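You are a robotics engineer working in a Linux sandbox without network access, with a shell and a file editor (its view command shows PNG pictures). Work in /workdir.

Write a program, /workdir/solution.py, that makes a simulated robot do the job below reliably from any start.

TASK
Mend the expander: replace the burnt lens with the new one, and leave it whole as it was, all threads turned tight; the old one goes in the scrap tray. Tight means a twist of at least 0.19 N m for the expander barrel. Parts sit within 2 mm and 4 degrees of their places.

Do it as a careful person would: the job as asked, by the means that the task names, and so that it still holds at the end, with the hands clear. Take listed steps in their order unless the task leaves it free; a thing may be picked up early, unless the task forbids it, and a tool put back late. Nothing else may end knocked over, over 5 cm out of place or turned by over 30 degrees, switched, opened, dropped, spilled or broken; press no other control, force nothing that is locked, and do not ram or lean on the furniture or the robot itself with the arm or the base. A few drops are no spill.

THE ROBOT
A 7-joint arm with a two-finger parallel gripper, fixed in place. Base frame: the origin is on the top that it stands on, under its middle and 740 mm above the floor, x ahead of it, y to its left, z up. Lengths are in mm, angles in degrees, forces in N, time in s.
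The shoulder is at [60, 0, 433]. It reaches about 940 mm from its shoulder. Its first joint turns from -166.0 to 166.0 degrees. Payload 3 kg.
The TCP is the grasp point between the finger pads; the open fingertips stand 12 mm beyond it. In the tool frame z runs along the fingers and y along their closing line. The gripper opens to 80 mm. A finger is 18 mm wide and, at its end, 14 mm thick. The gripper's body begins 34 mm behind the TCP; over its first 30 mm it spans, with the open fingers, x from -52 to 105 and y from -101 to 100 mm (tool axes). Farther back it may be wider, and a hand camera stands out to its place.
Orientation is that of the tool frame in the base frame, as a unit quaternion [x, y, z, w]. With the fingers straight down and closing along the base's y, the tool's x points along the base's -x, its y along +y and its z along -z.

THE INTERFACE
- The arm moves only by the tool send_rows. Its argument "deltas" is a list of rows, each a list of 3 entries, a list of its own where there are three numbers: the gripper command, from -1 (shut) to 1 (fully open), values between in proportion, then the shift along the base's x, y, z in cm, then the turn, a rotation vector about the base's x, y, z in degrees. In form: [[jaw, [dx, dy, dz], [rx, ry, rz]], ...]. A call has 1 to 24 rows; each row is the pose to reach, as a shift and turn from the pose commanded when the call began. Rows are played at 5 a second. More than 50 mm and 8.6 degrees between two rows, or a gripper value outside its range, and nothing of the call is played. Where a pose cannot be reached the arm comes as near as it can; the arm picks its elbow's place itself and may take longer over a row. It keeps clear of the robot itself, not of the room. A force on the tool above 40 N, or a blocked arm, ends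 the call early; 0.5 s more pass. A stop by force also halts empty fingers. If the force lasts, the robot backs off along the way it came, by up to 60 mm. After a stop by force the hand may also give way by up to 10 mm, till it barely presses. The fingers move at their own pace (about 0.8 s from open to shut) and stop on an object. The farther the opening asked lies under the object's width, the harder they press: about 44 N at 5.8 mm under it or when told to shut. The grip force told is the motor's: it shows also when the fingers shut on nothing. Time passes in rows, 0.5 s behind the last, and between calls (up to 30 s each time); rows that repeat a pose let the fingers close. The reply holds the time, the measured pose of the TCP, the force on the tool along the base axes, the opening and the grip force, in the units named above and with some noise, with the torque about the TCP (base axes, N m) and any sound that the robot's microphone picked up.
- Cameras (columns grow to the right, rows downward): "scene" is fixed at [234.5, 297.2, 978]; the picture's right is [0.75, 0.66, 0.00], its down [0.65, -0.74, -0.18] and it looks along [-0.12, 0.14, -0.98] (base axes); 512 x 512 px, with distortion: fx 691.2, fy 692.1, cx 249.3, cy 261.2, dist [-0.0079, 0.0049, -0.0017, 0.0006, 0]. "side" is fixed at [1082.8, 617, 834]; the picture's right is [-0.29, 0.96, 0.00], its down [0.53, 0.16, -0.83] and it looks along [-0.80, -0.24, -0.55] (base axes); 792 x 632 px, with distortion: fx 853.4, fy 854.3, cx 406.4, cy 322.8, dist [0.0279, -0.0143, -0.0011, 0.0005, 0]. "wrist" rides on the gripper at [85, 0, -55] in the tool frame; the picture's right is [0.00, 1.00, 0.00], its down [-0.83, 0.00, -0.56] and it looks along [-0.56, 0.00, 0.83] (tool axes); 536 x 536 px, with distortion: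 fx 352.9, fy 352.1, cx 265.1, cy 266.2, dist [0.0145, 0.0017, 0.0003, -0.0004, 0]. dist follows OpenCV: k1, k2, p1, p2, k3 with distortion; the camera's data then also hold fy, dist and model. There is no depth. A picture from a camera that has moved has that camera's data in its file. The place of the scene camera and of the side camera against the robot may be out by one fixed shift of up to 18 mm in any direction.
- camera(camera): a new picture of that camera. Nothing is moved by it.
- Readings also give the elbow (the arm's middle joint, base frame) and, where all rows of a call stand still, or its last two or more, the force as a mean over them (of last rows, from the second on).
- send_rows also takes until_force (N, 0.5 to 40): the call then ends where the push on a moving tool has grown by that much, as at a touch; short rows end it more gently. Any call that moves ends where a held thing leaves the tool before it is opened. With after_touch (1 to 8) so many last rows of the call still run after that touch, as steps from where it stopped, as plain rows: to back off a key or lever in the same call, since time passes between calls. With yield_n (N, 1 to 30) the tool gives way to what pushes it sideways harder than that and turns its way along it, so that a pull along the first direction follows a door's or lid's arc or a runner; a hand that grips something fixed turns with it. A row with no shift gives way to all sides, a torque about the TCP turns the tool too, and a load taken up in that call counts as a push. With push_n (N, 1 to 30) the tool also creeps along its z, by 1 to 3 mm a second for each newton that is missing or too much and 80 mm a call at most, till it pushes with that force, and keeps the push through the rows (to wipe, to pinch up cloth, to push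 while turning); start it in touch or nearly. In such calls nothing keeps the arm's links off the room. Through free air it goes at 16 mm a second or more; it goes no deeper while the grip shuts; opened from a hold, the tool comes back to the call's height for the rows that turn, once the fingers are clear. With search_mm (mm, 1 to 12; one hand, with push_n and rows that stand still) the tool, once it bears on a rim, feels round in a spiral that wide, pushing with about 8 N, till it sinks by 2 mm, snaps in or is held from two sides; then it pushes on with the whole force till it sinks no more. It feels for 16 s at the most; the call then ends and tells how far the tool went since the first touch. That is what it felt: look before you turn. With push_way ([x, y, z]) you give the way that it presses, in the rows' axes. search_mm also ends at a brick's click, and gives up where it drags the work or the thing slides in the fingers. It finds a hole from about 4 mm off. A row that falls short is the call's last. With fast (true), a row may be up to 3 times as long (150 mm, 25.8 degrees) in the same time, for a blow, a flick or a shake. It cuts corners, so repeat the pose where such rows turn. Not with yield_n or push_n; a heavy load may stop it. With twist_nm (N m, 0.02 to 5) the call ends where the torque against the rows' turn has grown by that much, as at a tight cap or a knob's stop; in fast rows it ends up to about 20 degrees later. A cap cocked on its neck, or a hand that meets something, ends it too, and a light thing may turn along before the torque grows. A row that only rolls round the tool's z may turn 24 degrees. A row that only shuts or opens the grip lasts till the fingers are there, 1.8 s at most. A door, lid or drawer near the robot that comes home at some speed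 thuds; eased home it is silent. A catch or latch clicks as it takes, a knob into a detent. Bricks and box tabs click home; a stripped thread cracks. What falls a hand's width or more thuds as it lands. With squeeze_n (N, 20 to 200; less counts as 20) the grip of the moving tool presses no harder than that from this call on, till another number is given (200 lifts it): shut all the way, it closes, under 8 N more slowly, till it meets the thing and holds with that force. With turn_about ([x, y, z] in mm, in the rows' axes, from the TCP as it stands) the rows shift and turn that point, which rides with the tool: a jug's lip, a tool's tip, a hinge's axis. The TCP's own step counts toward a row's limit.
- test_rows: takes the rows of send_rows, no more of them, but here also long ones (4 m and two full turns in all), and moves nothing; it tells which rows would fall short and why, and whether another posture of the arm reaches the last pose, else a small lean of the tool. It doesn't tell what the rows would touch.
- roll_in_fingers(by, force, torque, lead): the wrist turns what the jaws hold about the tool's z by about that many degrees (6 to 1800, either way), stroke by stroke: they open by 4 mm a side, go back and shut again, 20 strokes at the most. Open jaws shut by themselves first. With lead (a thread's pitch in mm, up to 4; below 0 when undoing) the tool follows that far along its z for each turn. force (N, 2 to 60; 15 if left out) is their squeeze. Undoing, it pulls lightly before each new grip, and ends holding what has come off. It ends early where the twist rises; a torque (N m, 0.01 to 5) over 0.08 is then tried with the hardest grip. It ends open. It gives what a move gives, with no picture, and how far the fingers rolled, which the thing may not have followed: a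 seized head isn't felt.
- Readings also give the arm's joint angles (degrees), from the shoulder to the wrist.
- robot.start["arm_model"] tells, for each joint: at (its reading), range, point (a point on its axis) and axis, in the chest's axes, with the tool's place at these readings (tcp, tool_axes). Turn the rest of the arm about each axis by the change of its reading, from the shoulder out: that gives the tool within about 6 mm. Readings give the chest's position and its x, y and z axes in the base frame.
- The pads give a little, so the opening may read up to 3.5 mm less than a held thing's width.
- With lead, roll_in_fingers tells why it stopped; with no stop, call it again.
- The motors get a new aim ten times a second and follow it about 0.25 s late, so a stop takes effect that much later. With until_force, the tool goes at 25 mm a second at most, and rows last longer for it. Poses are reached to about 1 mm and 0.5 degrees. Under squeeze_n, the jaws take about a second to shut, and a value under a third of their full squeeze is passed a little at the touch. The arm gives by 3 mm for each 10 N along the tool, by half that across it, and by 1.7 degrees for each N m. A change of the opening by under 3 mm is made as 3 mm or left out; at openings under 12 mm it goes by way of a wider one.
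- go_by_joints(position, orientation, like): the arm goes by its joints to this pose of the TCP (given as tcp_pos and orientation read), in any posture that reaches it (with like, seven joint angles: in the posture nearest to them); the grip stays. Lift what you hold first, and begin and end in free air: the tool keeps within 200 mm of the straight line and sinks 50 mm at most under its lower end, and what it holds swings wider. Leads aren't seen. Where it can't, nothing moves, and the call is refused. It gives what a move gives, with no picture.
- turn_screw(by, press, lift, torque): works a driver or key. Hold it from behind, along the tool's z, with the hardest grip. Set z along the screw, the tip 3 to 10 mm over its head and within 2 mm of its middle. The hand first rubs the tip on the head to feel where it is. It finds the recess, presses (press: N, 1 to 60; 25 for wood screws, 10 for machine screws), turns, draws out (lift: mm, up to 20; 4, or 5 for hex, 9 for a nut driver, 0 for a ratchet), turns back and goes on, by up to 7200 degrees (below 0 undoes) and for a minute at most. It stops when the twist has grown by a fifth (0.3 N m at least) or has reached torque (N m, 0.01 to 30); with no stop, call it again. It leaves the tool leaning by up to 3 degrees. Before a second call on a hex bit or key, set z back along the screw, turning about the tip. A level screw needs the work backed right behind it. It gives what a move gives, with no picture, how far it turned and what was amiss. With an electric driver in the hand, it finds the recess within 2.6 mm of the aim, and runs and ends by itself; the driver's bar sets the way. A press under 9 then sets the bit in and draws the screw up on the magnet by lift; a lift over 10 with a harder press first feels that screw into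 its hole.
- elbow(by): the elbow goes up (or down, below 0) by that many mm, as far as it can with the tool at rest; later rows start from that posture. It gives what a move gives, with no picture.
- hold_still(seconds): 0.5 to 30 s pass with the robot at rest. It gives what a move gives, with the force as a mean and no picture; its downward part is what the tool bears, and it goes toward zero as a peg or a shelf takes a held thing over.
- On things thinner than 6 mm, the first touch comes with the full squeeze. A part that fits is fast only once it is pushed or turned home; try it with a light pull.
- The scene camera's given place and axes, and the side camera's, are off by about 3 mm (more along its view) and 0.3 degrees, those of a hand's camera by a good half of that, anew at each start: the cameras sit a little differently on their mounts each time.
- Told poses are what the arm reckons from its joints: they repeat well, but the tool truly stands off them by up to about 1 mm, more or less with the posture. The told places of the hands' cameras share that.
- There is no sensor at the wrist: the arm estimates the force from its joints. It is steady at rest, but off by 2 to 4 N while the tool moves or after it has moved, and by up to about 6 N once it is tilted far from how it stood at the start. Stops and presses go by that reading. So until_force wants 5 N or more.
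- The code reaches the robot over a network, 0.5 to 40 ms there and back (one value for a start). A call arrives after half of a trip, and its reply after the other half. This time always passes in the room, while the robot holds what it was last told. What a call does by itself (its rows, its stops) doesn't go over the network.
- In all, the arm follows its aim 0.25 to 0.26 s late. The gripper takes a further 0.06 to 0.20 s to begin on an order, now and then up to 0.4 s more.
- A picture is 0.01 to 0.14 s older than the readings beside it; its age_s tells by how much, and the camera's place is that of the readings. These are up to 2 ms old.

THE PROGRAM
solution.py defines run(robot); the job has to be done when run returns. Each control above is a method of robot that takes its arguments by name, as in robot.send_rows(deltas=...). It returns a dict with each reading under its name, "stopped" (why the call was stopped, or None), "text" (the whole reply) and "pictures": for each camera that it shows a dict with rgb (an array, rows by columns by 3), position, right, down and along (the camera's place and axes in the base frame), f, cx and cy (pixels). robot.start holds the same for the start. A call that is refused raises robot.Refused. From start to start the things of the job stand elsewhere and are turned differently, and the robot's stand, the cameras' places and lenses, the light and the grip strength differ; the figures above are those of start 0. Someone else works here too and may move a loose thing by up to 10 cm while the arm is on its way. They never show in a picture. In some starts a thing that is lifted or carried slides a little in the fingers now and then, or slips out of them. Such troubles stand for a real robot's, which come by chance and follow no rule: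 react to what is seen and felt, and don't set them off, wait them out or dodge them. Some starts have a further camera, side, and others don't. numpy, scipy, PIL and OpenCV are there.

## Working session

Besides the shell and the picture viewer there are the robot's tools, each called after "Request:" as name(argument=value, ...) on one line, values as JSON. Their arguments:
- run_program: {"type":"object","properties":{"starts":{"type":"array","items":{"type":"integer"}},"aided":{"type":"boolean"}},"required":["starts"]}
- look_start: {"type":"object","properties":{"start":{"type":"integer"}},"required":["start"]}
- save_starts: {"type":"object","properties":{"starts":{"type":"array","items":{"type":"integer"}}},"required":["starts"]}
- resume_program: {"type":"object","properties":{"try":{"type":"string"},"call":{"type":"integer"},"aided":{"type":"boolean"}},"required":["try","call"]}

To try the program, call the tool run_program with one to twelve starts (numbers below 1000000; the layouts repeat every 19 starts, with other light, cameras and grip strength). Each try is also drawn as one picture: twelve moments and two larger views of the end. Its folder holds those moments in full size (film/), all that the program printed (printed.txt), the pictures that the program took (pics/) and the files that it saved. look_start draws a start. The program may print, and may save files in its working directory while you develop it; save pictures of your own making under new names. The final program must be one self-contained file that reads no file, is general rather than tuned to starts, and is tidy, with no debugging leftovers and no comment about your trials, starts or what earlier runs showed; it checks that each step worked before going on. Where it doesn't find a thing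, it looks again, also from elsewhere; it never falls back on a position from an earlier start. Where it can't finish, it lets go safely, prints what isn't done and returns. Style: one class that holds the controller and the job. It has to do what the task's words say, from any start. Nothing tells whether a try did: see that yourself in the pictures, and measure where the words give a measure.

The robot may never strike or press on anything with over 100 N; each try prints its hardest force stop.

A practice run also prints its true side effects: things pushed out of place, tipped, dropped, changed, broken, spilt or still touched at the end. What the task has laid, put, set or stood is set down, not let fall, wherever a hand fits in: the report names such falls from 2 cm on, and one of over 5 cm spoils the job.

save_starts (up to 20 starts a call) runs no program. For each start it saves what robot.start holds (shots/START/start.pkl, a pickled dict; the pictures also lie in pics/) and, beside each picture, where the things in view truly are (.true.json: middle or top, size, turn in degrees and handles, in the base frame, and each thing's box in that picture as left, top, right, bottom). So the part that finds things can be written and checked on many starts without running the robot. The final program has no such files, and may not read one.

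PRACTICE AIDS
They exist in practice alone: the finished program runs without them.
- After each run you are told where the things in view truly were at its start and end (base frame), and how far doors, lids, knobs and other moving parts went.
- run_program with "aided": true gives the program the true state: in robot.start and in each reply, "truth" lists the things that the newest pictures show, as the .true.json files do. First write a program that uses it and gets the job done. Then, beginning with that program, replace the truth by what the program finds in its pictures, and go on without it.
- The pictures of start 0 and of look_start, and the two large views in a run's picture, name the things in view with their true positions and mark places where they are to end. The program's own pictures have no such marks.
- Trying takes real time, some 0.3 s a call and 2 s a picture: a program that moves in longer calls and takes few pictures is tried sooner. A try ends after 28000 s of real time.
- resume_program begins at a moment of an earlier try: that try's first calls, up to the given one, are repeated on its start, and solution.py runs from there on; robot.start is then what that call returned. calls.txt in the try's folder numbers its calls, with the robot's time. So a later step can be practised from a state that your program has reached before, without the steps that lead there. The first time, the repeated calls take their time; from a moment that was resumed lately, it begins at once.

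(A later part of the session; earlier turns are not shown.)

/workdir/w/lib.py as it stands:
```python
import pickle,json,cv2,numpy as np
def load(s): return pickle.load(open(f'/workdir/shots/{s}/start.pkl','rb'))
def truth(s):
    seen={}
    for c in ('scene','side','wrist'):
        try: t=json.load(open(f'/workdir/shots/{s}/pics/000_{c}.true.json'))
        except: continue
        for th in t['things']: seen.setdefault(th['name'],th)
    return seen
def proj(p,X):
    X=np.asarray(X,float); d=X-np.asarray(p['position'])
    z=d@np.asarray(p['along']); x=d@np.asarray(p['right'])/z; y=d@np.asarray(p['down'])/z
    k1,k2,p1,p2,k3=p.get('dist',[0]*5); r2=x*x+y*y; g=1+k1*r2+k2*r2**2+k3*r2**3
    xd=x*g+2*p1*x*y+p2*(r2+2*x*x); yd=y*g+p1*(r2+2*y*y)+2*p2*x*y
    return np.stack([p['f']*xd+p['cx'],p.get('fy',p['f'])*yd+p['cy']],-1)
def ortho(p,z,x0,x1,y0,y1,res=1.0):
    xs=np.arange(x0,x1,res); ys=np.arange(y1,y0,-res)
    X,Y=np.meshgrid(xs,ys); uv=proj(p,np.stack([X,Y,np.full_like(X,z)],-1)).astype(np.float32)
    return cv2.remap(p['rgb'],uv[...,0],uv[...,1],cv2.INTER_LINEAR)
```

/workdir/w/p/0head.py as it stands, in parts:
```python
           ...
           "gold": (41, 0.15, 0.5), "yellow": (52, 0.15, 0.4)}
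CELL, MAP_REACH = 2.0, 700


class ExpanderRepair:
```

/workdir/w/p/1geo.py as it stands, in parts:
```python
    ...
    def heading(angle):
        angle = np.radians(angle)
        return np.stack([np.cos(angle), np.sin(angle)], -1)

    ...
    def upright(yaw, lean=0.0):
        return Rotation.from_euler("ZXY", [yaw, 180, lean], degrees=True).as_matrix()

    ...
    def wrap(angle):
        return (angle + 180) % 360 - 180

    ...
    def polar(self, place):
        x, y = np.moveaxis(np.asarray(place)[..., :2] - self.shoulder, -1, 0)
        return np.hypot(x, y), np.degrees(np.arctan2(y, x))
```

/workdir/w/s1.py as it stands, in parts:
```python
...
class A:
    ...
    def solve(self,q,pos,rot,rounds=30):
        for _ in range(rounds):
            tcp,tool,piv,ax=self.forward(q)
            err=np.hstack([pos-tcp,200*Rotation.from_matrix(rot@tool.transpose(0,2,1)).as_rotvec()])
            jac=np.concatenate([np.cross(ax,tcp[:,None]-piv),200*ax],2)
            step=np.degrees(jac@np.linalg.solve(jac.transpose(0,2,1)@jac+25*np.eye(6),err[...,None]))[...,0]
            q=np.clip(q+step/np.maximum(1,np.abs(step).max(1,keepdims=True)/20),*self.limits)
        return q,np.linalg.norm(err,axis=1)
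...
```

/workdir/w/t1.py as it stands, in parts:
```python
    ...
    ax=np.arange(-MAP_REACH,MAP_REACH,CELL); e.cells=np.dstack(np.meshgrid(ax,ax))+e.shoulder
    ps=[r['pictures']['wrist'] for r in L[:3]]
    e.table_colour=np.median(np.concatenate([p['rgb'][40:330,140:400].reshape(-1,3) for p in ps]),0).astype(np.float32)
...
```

View /workdir/w/a.png

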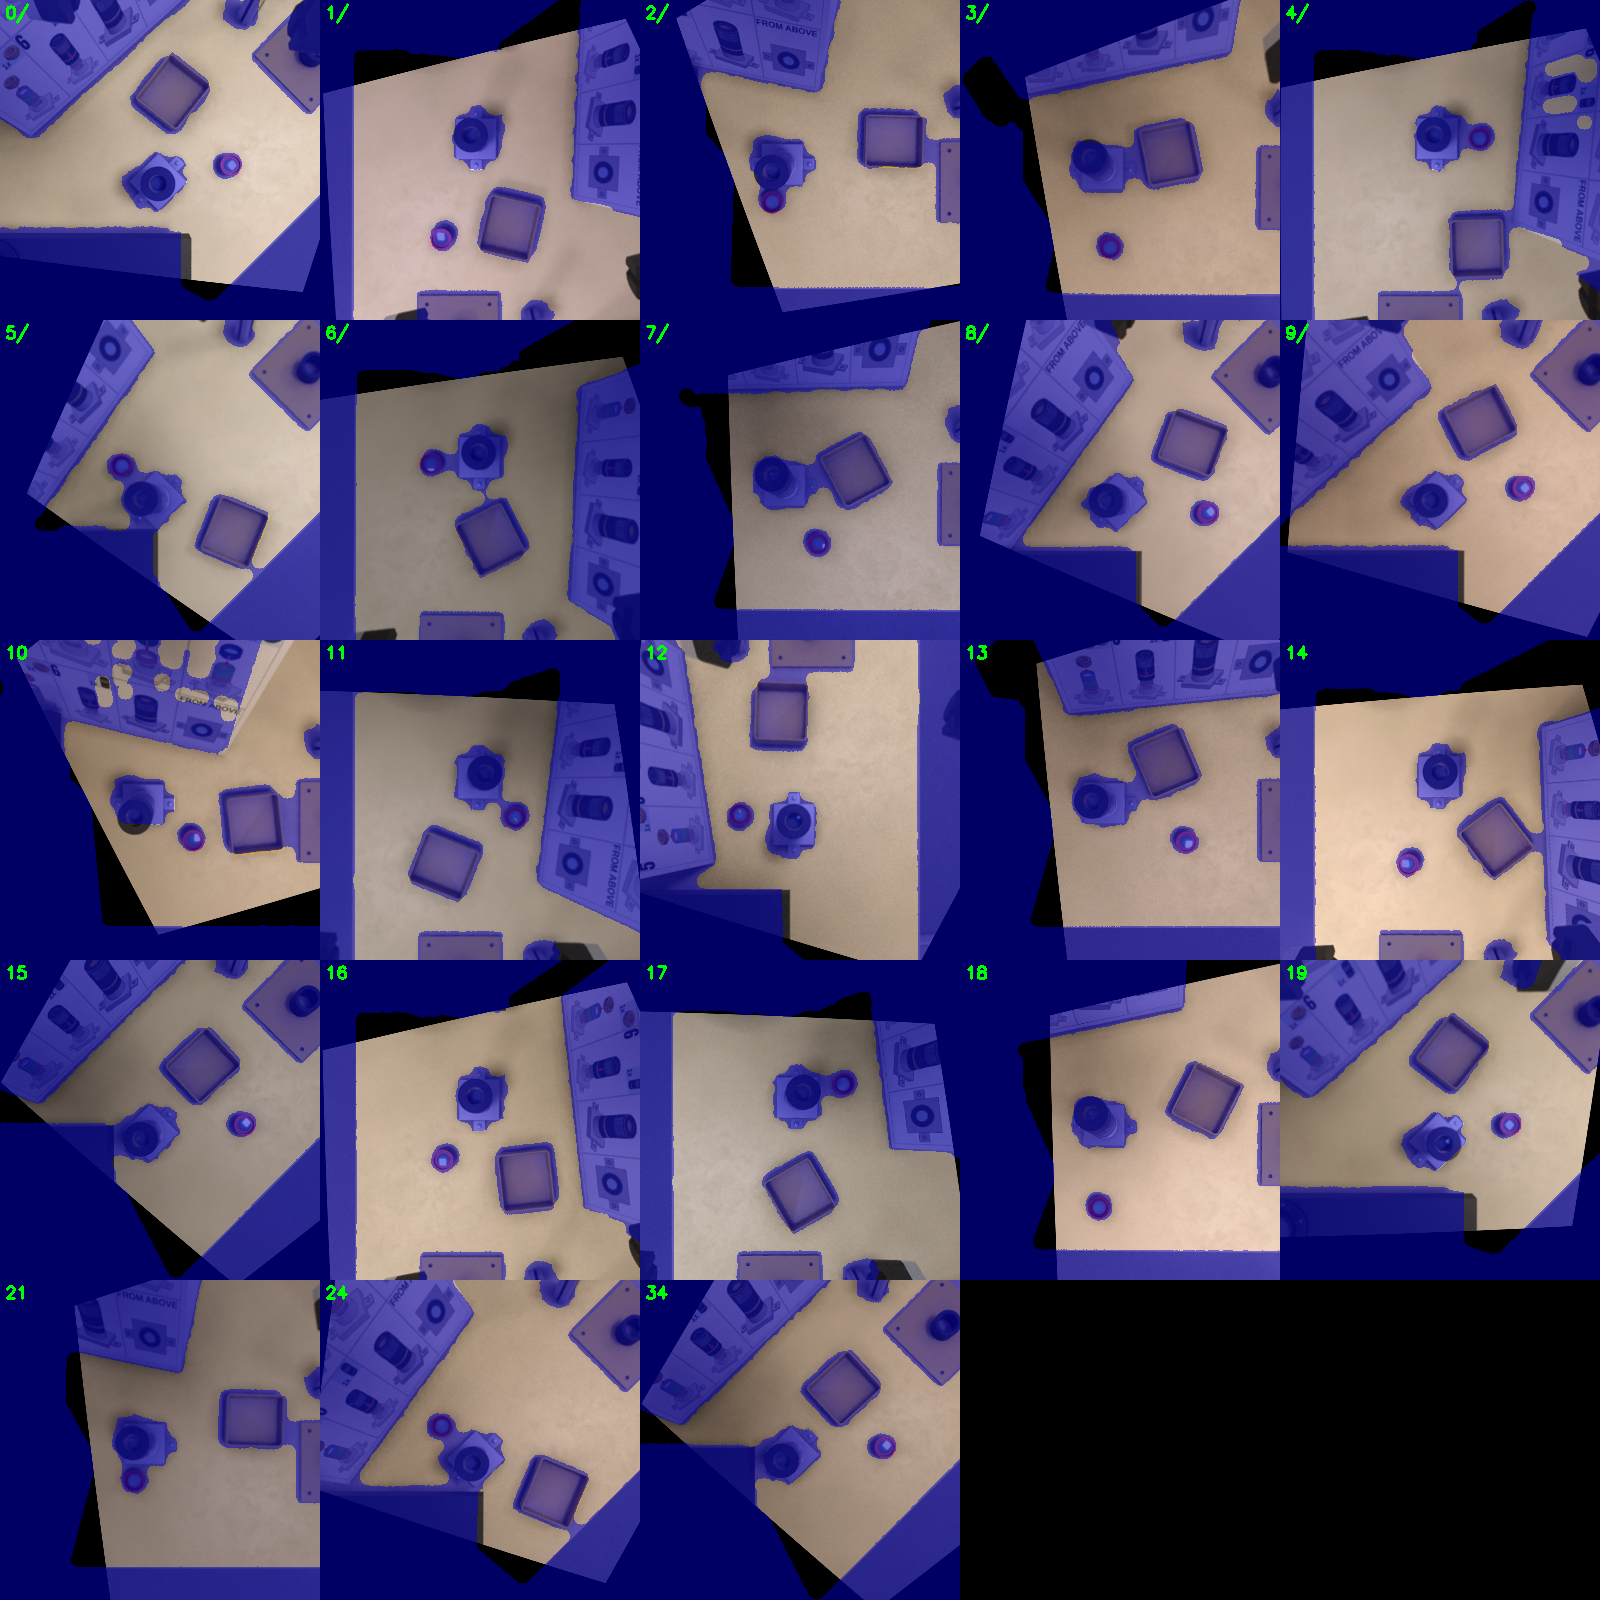

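```bash
cd /workdir; cat > w/p/3arm.py <<'E'
    # ---- the arm's postures ----

    def forward(self, angles):
        """TCP, tool axes, and a point on each joint's axis and its direction, for rows of joint angles."""
        turn, shift = np.tile(np.eye(3), (len(angles), 1, 1)), np.zeros((len(angles), 3))
        pivots, axes = [], []
        for pivot, axis, change in zip(self.pivots, self.axes, (angles - self.zero).T):
            pivots.append(turn @ pivot + shift)
            axes.append(turn @ axis)
            turn = turn @ Rotation.from_rotvec(np.outer(change, axis), degrees=True).as_matrix()
            shift = pivots[-1] - turn @ pivot
        return turn @ self.tcp_zero + shift, turn @ self.tool_zero, np.stack(pivots, 1), np.stack(axes, 1)

    def posture(self, place, yaw, lean=0.0):
        """Joint angles for a pose. Close to the robot the wrist has to stand beyond the hand."""
        reach, bearing = self.polar(place)
        angles = np.array(CLOSE_POSTURE if reach < CLOSE_REACH and not lean else FAR_POSTURE, float)
        angles[[0, 6]] += bearing, bearing - yaw
        for _ in range(40):
            tcp, tool, pivots, axes = (value[0] for value in self.forward(angles[None]))
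            miss = np.r_[place - tcp, 200 * Rotation.from_matrix(self.upright(yaw, lean) @ tool.T).as_rotvec()]
            slopes = np.hstack([np.cross(axes, tcp - pivots), 200 * axes])
            slopes[4] = 0
            step = np.degrees(slopes @ np.linalg.solve(slopes.T @ slopes + 25 * np.eye(6), miss))
            angles += step / max(1, abs(step).max() / 15)
            if abs(step).max() < 0.02:
                break
        middle = self.limits[6].mean()
        angles[6] = middle + self.wrap(angles[6] - middle)
        return angles

E
python3 - <<'E'
s=open('/workdir/w/p/0head.py').read()
s=s.replace('CELL, MAP_REACH = 2.0, 700\n','''CELL, MAP_REACH = 2.0, 700
# rough joint angles for a hand straight ahead with yaw 0
CLOSE_POSTURE, FAR_POSTURE = (10, 25, -20, 155, -148, 0, -40), (0, 10, 0, 150, 0, 20, -180)
CLOSE_REACH = 330
''')
open('/workdir/w/p/0head.py','w').write(s)
E
cat > w/t2.py <<'E'
import sys,glob,time; sys.path.insert(0,'w')
from lib import *
exec(''.join(open(f'/workdir/w/p/{n}.py').read() for n in ('0head','1geo','3arm')))
np.set_printoptions(precision=0,suppress=True,linewidth=200)
e=ExpanderRepair(); st=load(0); self=e
m=st['arm_model']; ax=np.array(st['chest axes'],float); o=np.array(st['chest position'],float)
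self.zero=np.array(m['at']); self.limits=np.array(m['range'])
self.pivots=np.array(m['point'])@ax+o; self.axes=np.array(m['axis'])@ax; self.axes/=np.linalg.norm(self.axes,axis=1,keepdims=True)
self.tcp_zero=np.array(m['tcp'])@ax+o; self.tool_zero=Rotation.from_quat(st['orientation']).as_matrix(); self.shoulder=self.pivots[0][:2]
def P(r,az,z): return np.r_[e.shoulder+r*e.heading(az),z]
if __name__=='__main__':
  for r in (180,200,225,280,329,331,400,550,620):
    for z in (19,55,135,175):
        q=e.posture(P(r,0,z),0); T,R,pv,_=e.forward(q[None])
        print(r,z,q,'m',np.minimum(q-e.limits[:,0],e.limits[:,1]-q).min().round(),'err',np.linalg.norm(T[0]-P(r,0,z)).round(1),'elbow',pv[0,3])
  def path(a,b,tag):
    qa=e.posture(*a); qb=e.posture(*b); s=np.linspace(0,1,21)[:,None]
    T,R,_,_=e.forward(qa+(qb-qa)*s); r,az=e.polar(T)
    hand=np.array([[x,y,-34] for x,y in ((-35,101),(-35,-101),(35,101),(35,-101),(105,0))])
    H=T[:,None]+hand@R.transpose(0,2,1)
    print(tag,'z',T[:,2].min().round(),T[:,2].max().round(),'hand z',H[...,2].min().round(),'r',r[::4],'az',az[::4],'tilt',np.degrees(np.arccos(-R[:,2,2].clip(-1,1))).max().round())
  for r0 in (225,300,329):
    for r1 in (331,400,550):
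        path((P(r0,0,135),0),(P(r1,0,135),0),f'{r0}->{r1}')
  path((P(225,0,170),0),(P(320,-40,170),-40),'park')
  path((P(225,0,170),0),(P(320,-40,170),60),'park')
  path((P(380,0,400),180,20),(P(225,0,150),0),'survey')
  path((P(380,40,400),220,20),(P(225,0,150),0),'survey')
  path((P(380,0,400),180,20),(P(345,0,150),0),'survey')
  path((P(380,0,400),180,20),(P(320,0,150),0),'survey')
E
python3 w/t2.py
```

```text
180 19 [ -39.   43.   16.  156. -148.   20.  -58.] m 16.0 err 0.0 elbow [ 286. -156.  610.]
180 55 [ -34.   34.   14.  159. -148.   14.  -53.] m 15.0 err 0.0 elbow [ 273. -118.  652.]
180 135 [  -8.   13.   -6.  165. -148.   -3.  -46.] m 9.0 err 0.0 elbow [209. -31. 722.]
180 175 [  52.    7.  -65.  166. -148.  -12.  -44.] m 8.0 err 0.0 elbow [165.  12. 742.]
200 19 [ -32.   42.   13.  152. -148.   16.  -53.] m 16.0 err 0.0 elbow [ 300. -127.  615.]
200 55 [ -26.   33.   10.  156. -148.   10.  -50.] m 16.0 err 0.0 elbow [283. -95. 652.]
200 135 [  -2.   15.  -11.  161. -148.   -5.  -44.] m 13.0 err 0.0 elbow [218. -20. 718.]
200 175 [  43.    9.  -55.  163. -148.  -14.  -42.] m 11.0 err 0.0 elbow [177.  17. 738.]
225 19 [ -24.   41.    9.  148. -148.   11.  -49.] m 16.0 err 0.0 elbow [312. -98. 616.]
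225 55 [ -19.   34.    6.  151. -148.    6.  -46.] m 16.0 err 0.0 elbow [293. -71. 651.]
225 135 [   4.   17.  -15.  157. -148.   -8.  -42.] m 16.0 err 0.0 elbow [229.  -9. 712.]
225 175 [  37.   12.  -47.  158. -148.  -16.  -41.] m 16.0 err 0.0 elbow [191.  23. 731.]
280 19 [ -11.   42.    1.  139. -148.    1.  -42.] m 16.0 err 0.0 elbow [329. -49. 611.]
280 55 [  -6.   36.   -3.  142. -148.   -3.  -41.] m 16.0 err 0.0 elbow [309. -32. 642.]
280 135 [  12.   22.  -20.  147. -148.  -14.  -38.] m 16.0 err 0.0 elbow [253.  12. 696.]
280 175 [  31.   18.  -39.  148. -148.  -21.  -37.] m 12.0 err 0.0 elbow [221.  35. 715.]
329 19 [  -2.   45.   -5.  129. -148.   -7.  -38.] m 16.0 err 0.0 elbow [341. -18. 599.]
329 55 [   2.   39.   -9.  132. -148.  -10.  -37.] m 16.0 err 0.0 elbow [323.  -5. 627.]
329 135 [  16.   27.  -23.  137. -148.  -20.  -35.] m 13.0 err 0.0 elbow [274.  28. 678.]
329 175 [  28.   23.  -36.  138. -148.  -26.  -35.] m 7.0 err 0.0 elbow [247.  45. 697.]
331 19 [  -0.   41.    0.  155.    0.  -16. -180.] m 17.0 err 0.0 elbow [329.  -0. 618.]
331 55 [  -0.   33.    0.  159.    0.  -12. -180.] m 15.0 err 0.0 elbow [300.  -0. 655.]
331 135 [  -0.   13.    0.  166.    0.    2. -180.] m 8.0 err 0.0 elbow [210.  -0. 723.]
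331 175 [  -0.    2.    0.  168.    0.   10. -180.] m 6.0 err 0.0 elbow [155.  -0. 746.]
400 19 [  -0.   41.    0.  145.    0.   -6. -180.] m 27.0 err 0.0 elbow [330.  -0. 617.]
400 55 [  -0.   34.    0.  148.    0.   -2. -180.] m 26.0 err 0.0 elbow [305.  -0. 649.]
400 135 [  -0.   18.    0.  154.    0.    8. -180.] m 20.0 err 0.0 elbow [234.  -0. 710.]
400 175 [  -0.    9.    0.  156.    0.   15. -180.] m 18.0 err 0.0 elbow [193.  -0. 731.]
550 19 [  -0.   49.    0.  118.    0.   14. -180.] m 29.0 err 0.0 elbow [352.  -0. 580.]
550 55 [  -0.   43.    0.  121.    0.   16. -180.] m 29.0 err 0.0 elbow [336.  -0. 608.]
550 135 [  -0.   31.    0.  126.    0.   23. -180.] m 29.0 err 0.0 elbow [294.  -0. 661.]
550 175 [  -0.   25.    0.  127.    0.   28. -180.] m 29.0 err 0.0 elbow [270.  -0. 683.]
620 19 [  -0.   55.    0.  102.    0.   23. -180.] m 29.0 err 0.0 elbow [366.  -0. 547.]
620 55 [  -0.   50.    0.  105.    0.   25. -180.] m 29.0 err 0.0 elbow [354.  -0. 575.]
620 135 [  -0.   39.    0.  110.    0.   31. -180.] m 29.0 err 0.0 elbow [322.  -0. 628.]
620 175 [  -0.   34.    0.  111.    0.   35. -180.] m 29.0 err 0.0 elbow [305.  -0. 650.]
225->331 z 135.0 139.0 hand z 165.0 r [225. 266. 307. 335. 343. 331.] az [ 0.  9. 11.  9.  5.  0.] tilt 5.0
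225->400 z 133.0 138.0 hand z 160.0 r [225. 284. 340. 380. 399. 400.] az [0. 7. 8. 5. 2. 0.] tilt 8.0
225->550 z 127.0 137.0 hand z 138.0 r [225. 329. 420. 486. 527. 550.] az [ 0.  3.  2. -0. -1.  0.] tilt 17.0
300->331 z 134.0 144.0 hand z 159.0 r [300. 333. 367. 381. 369. 331.] az [-0. 10. 12.  9.  5.  0.] tilt 10.0
300->400 z 133.0 143.0 hand z 158.0 r [300. 352. 400. 426. 425. 400.] az [-0.  8.  9.  6.  3.  0.] tilt 12.0
300->550 z 129.0 143.0 hand z 145.0 r [300. 396. 478. 530. 550. 550.] az [-0.  5.  4.  1. -1.  0.] tilt 19.0
329->331 z 134.0 147.0 hand z 156.0 r [329. 359. 391. 399. 379. 331.] az [-0. 10. 12.  9.  5.  0.] tilt 12.0
329->400 z 133.0 145.0 hand z 156.0 r [329. 378. 423. 444. 435. 400.] az [-0.  8.  9.  7.  3.  0.] tilt 14.0
329->550 z 129.0 145.0 hand z 149.0 r [329. 421. 500. 546. 559. 550.] az [-0.  5.  5.  2. -0.  0.] tilt 21.0
park z 170.0 171.0 hand z 204.0 r [225. 245. 265. 284. 302. 320.] az [  0.  -9. -17. -25. -32. -40.] tilt 0.0
park z 170.0 171.0 hand z 204.0 r [225. 245. 265. 284. 302. 320.] az [  0.  -9. -17. -25. -32. -40.] tilt 0.0
survey z 150.0 400.0 hand z 180.0 r [380. 432. 471. 457. 370. 225.] az [  0. -11. -12.  -7.  -1.   0.] tilt 38.0
survey z 150.0 400.0 hand z 180.0 r [380. 432. 471. 457. 370. 225.] az [40. 21. 12.  9.  7.  0.] tilt 38.0
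survey z 150.0 400.0 hand z 184.0 r [380. 393. 395. 387. 370. 345.] az [ 0.  0.  0.  0.  0. -0.] tilt 20.0
survey z 150.0 400.0 hand z 182.0 r [380. 461. 524. 529. 455. 320.] az [ 0. -9. -9. -3.  2.  0.] tilt 39.0
```

```bash
cd /workdir; cat > w/t3.py <<'E'
import sys,glob,time; sys.path.insert(0,'w')
from lib import *
from scipy.spatial.transform import Rotation
ims=[]
for s in range(20):
    st=load(s)
    if 'side' not in st['pictures']: continue
    p=st['pictures']['side']; T=np.array(st['tcp_pos']); R=Rotation.from_quat(st['orientation']).as_matrix()
    c=proj(p,T+[0,0,60]); 
    if not (70<c[0]<720 and 70<c[1]<560): continue
    k=3; im=cv2.resize(p['rgb'][...,::-1],None,fx=k,fy=k,interpolation=cv2.INTER_CUBIC)
    for z in (-34,):
        box=np.array([[-52,-101,z],[105,-101,z],[105,101,z],[-52,101,z]])@R.T+T
        cv2.polylines(im,[((proj(p,box)+.5)*k).astype(np.int32)],True,(0,255,0),1)
        box=np.array([[-32,-101,z],[32,-101,z],[32,101,z],[-32,101,z]])@R.T+T
        cv2.polylines(im,[((proj(p,box)+.5)*k).astype(np.int32)],True,(0,0,255),1)
    im=cv2.getRectSubPix(im,(700,560),tuple(c*k)); cv2.putText(im,str(s),(5,18),0,0.55,(0,255,0),2); ims.append(im)
print(len(ims)); ims=ims[:4]
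cv2.imwrite('w/a.png',np.vstack([np.hstack(ims[i:i+2]) for i in range(0,len(ims),2)]))
E
python3 w/t3.py
```

```text
14
```

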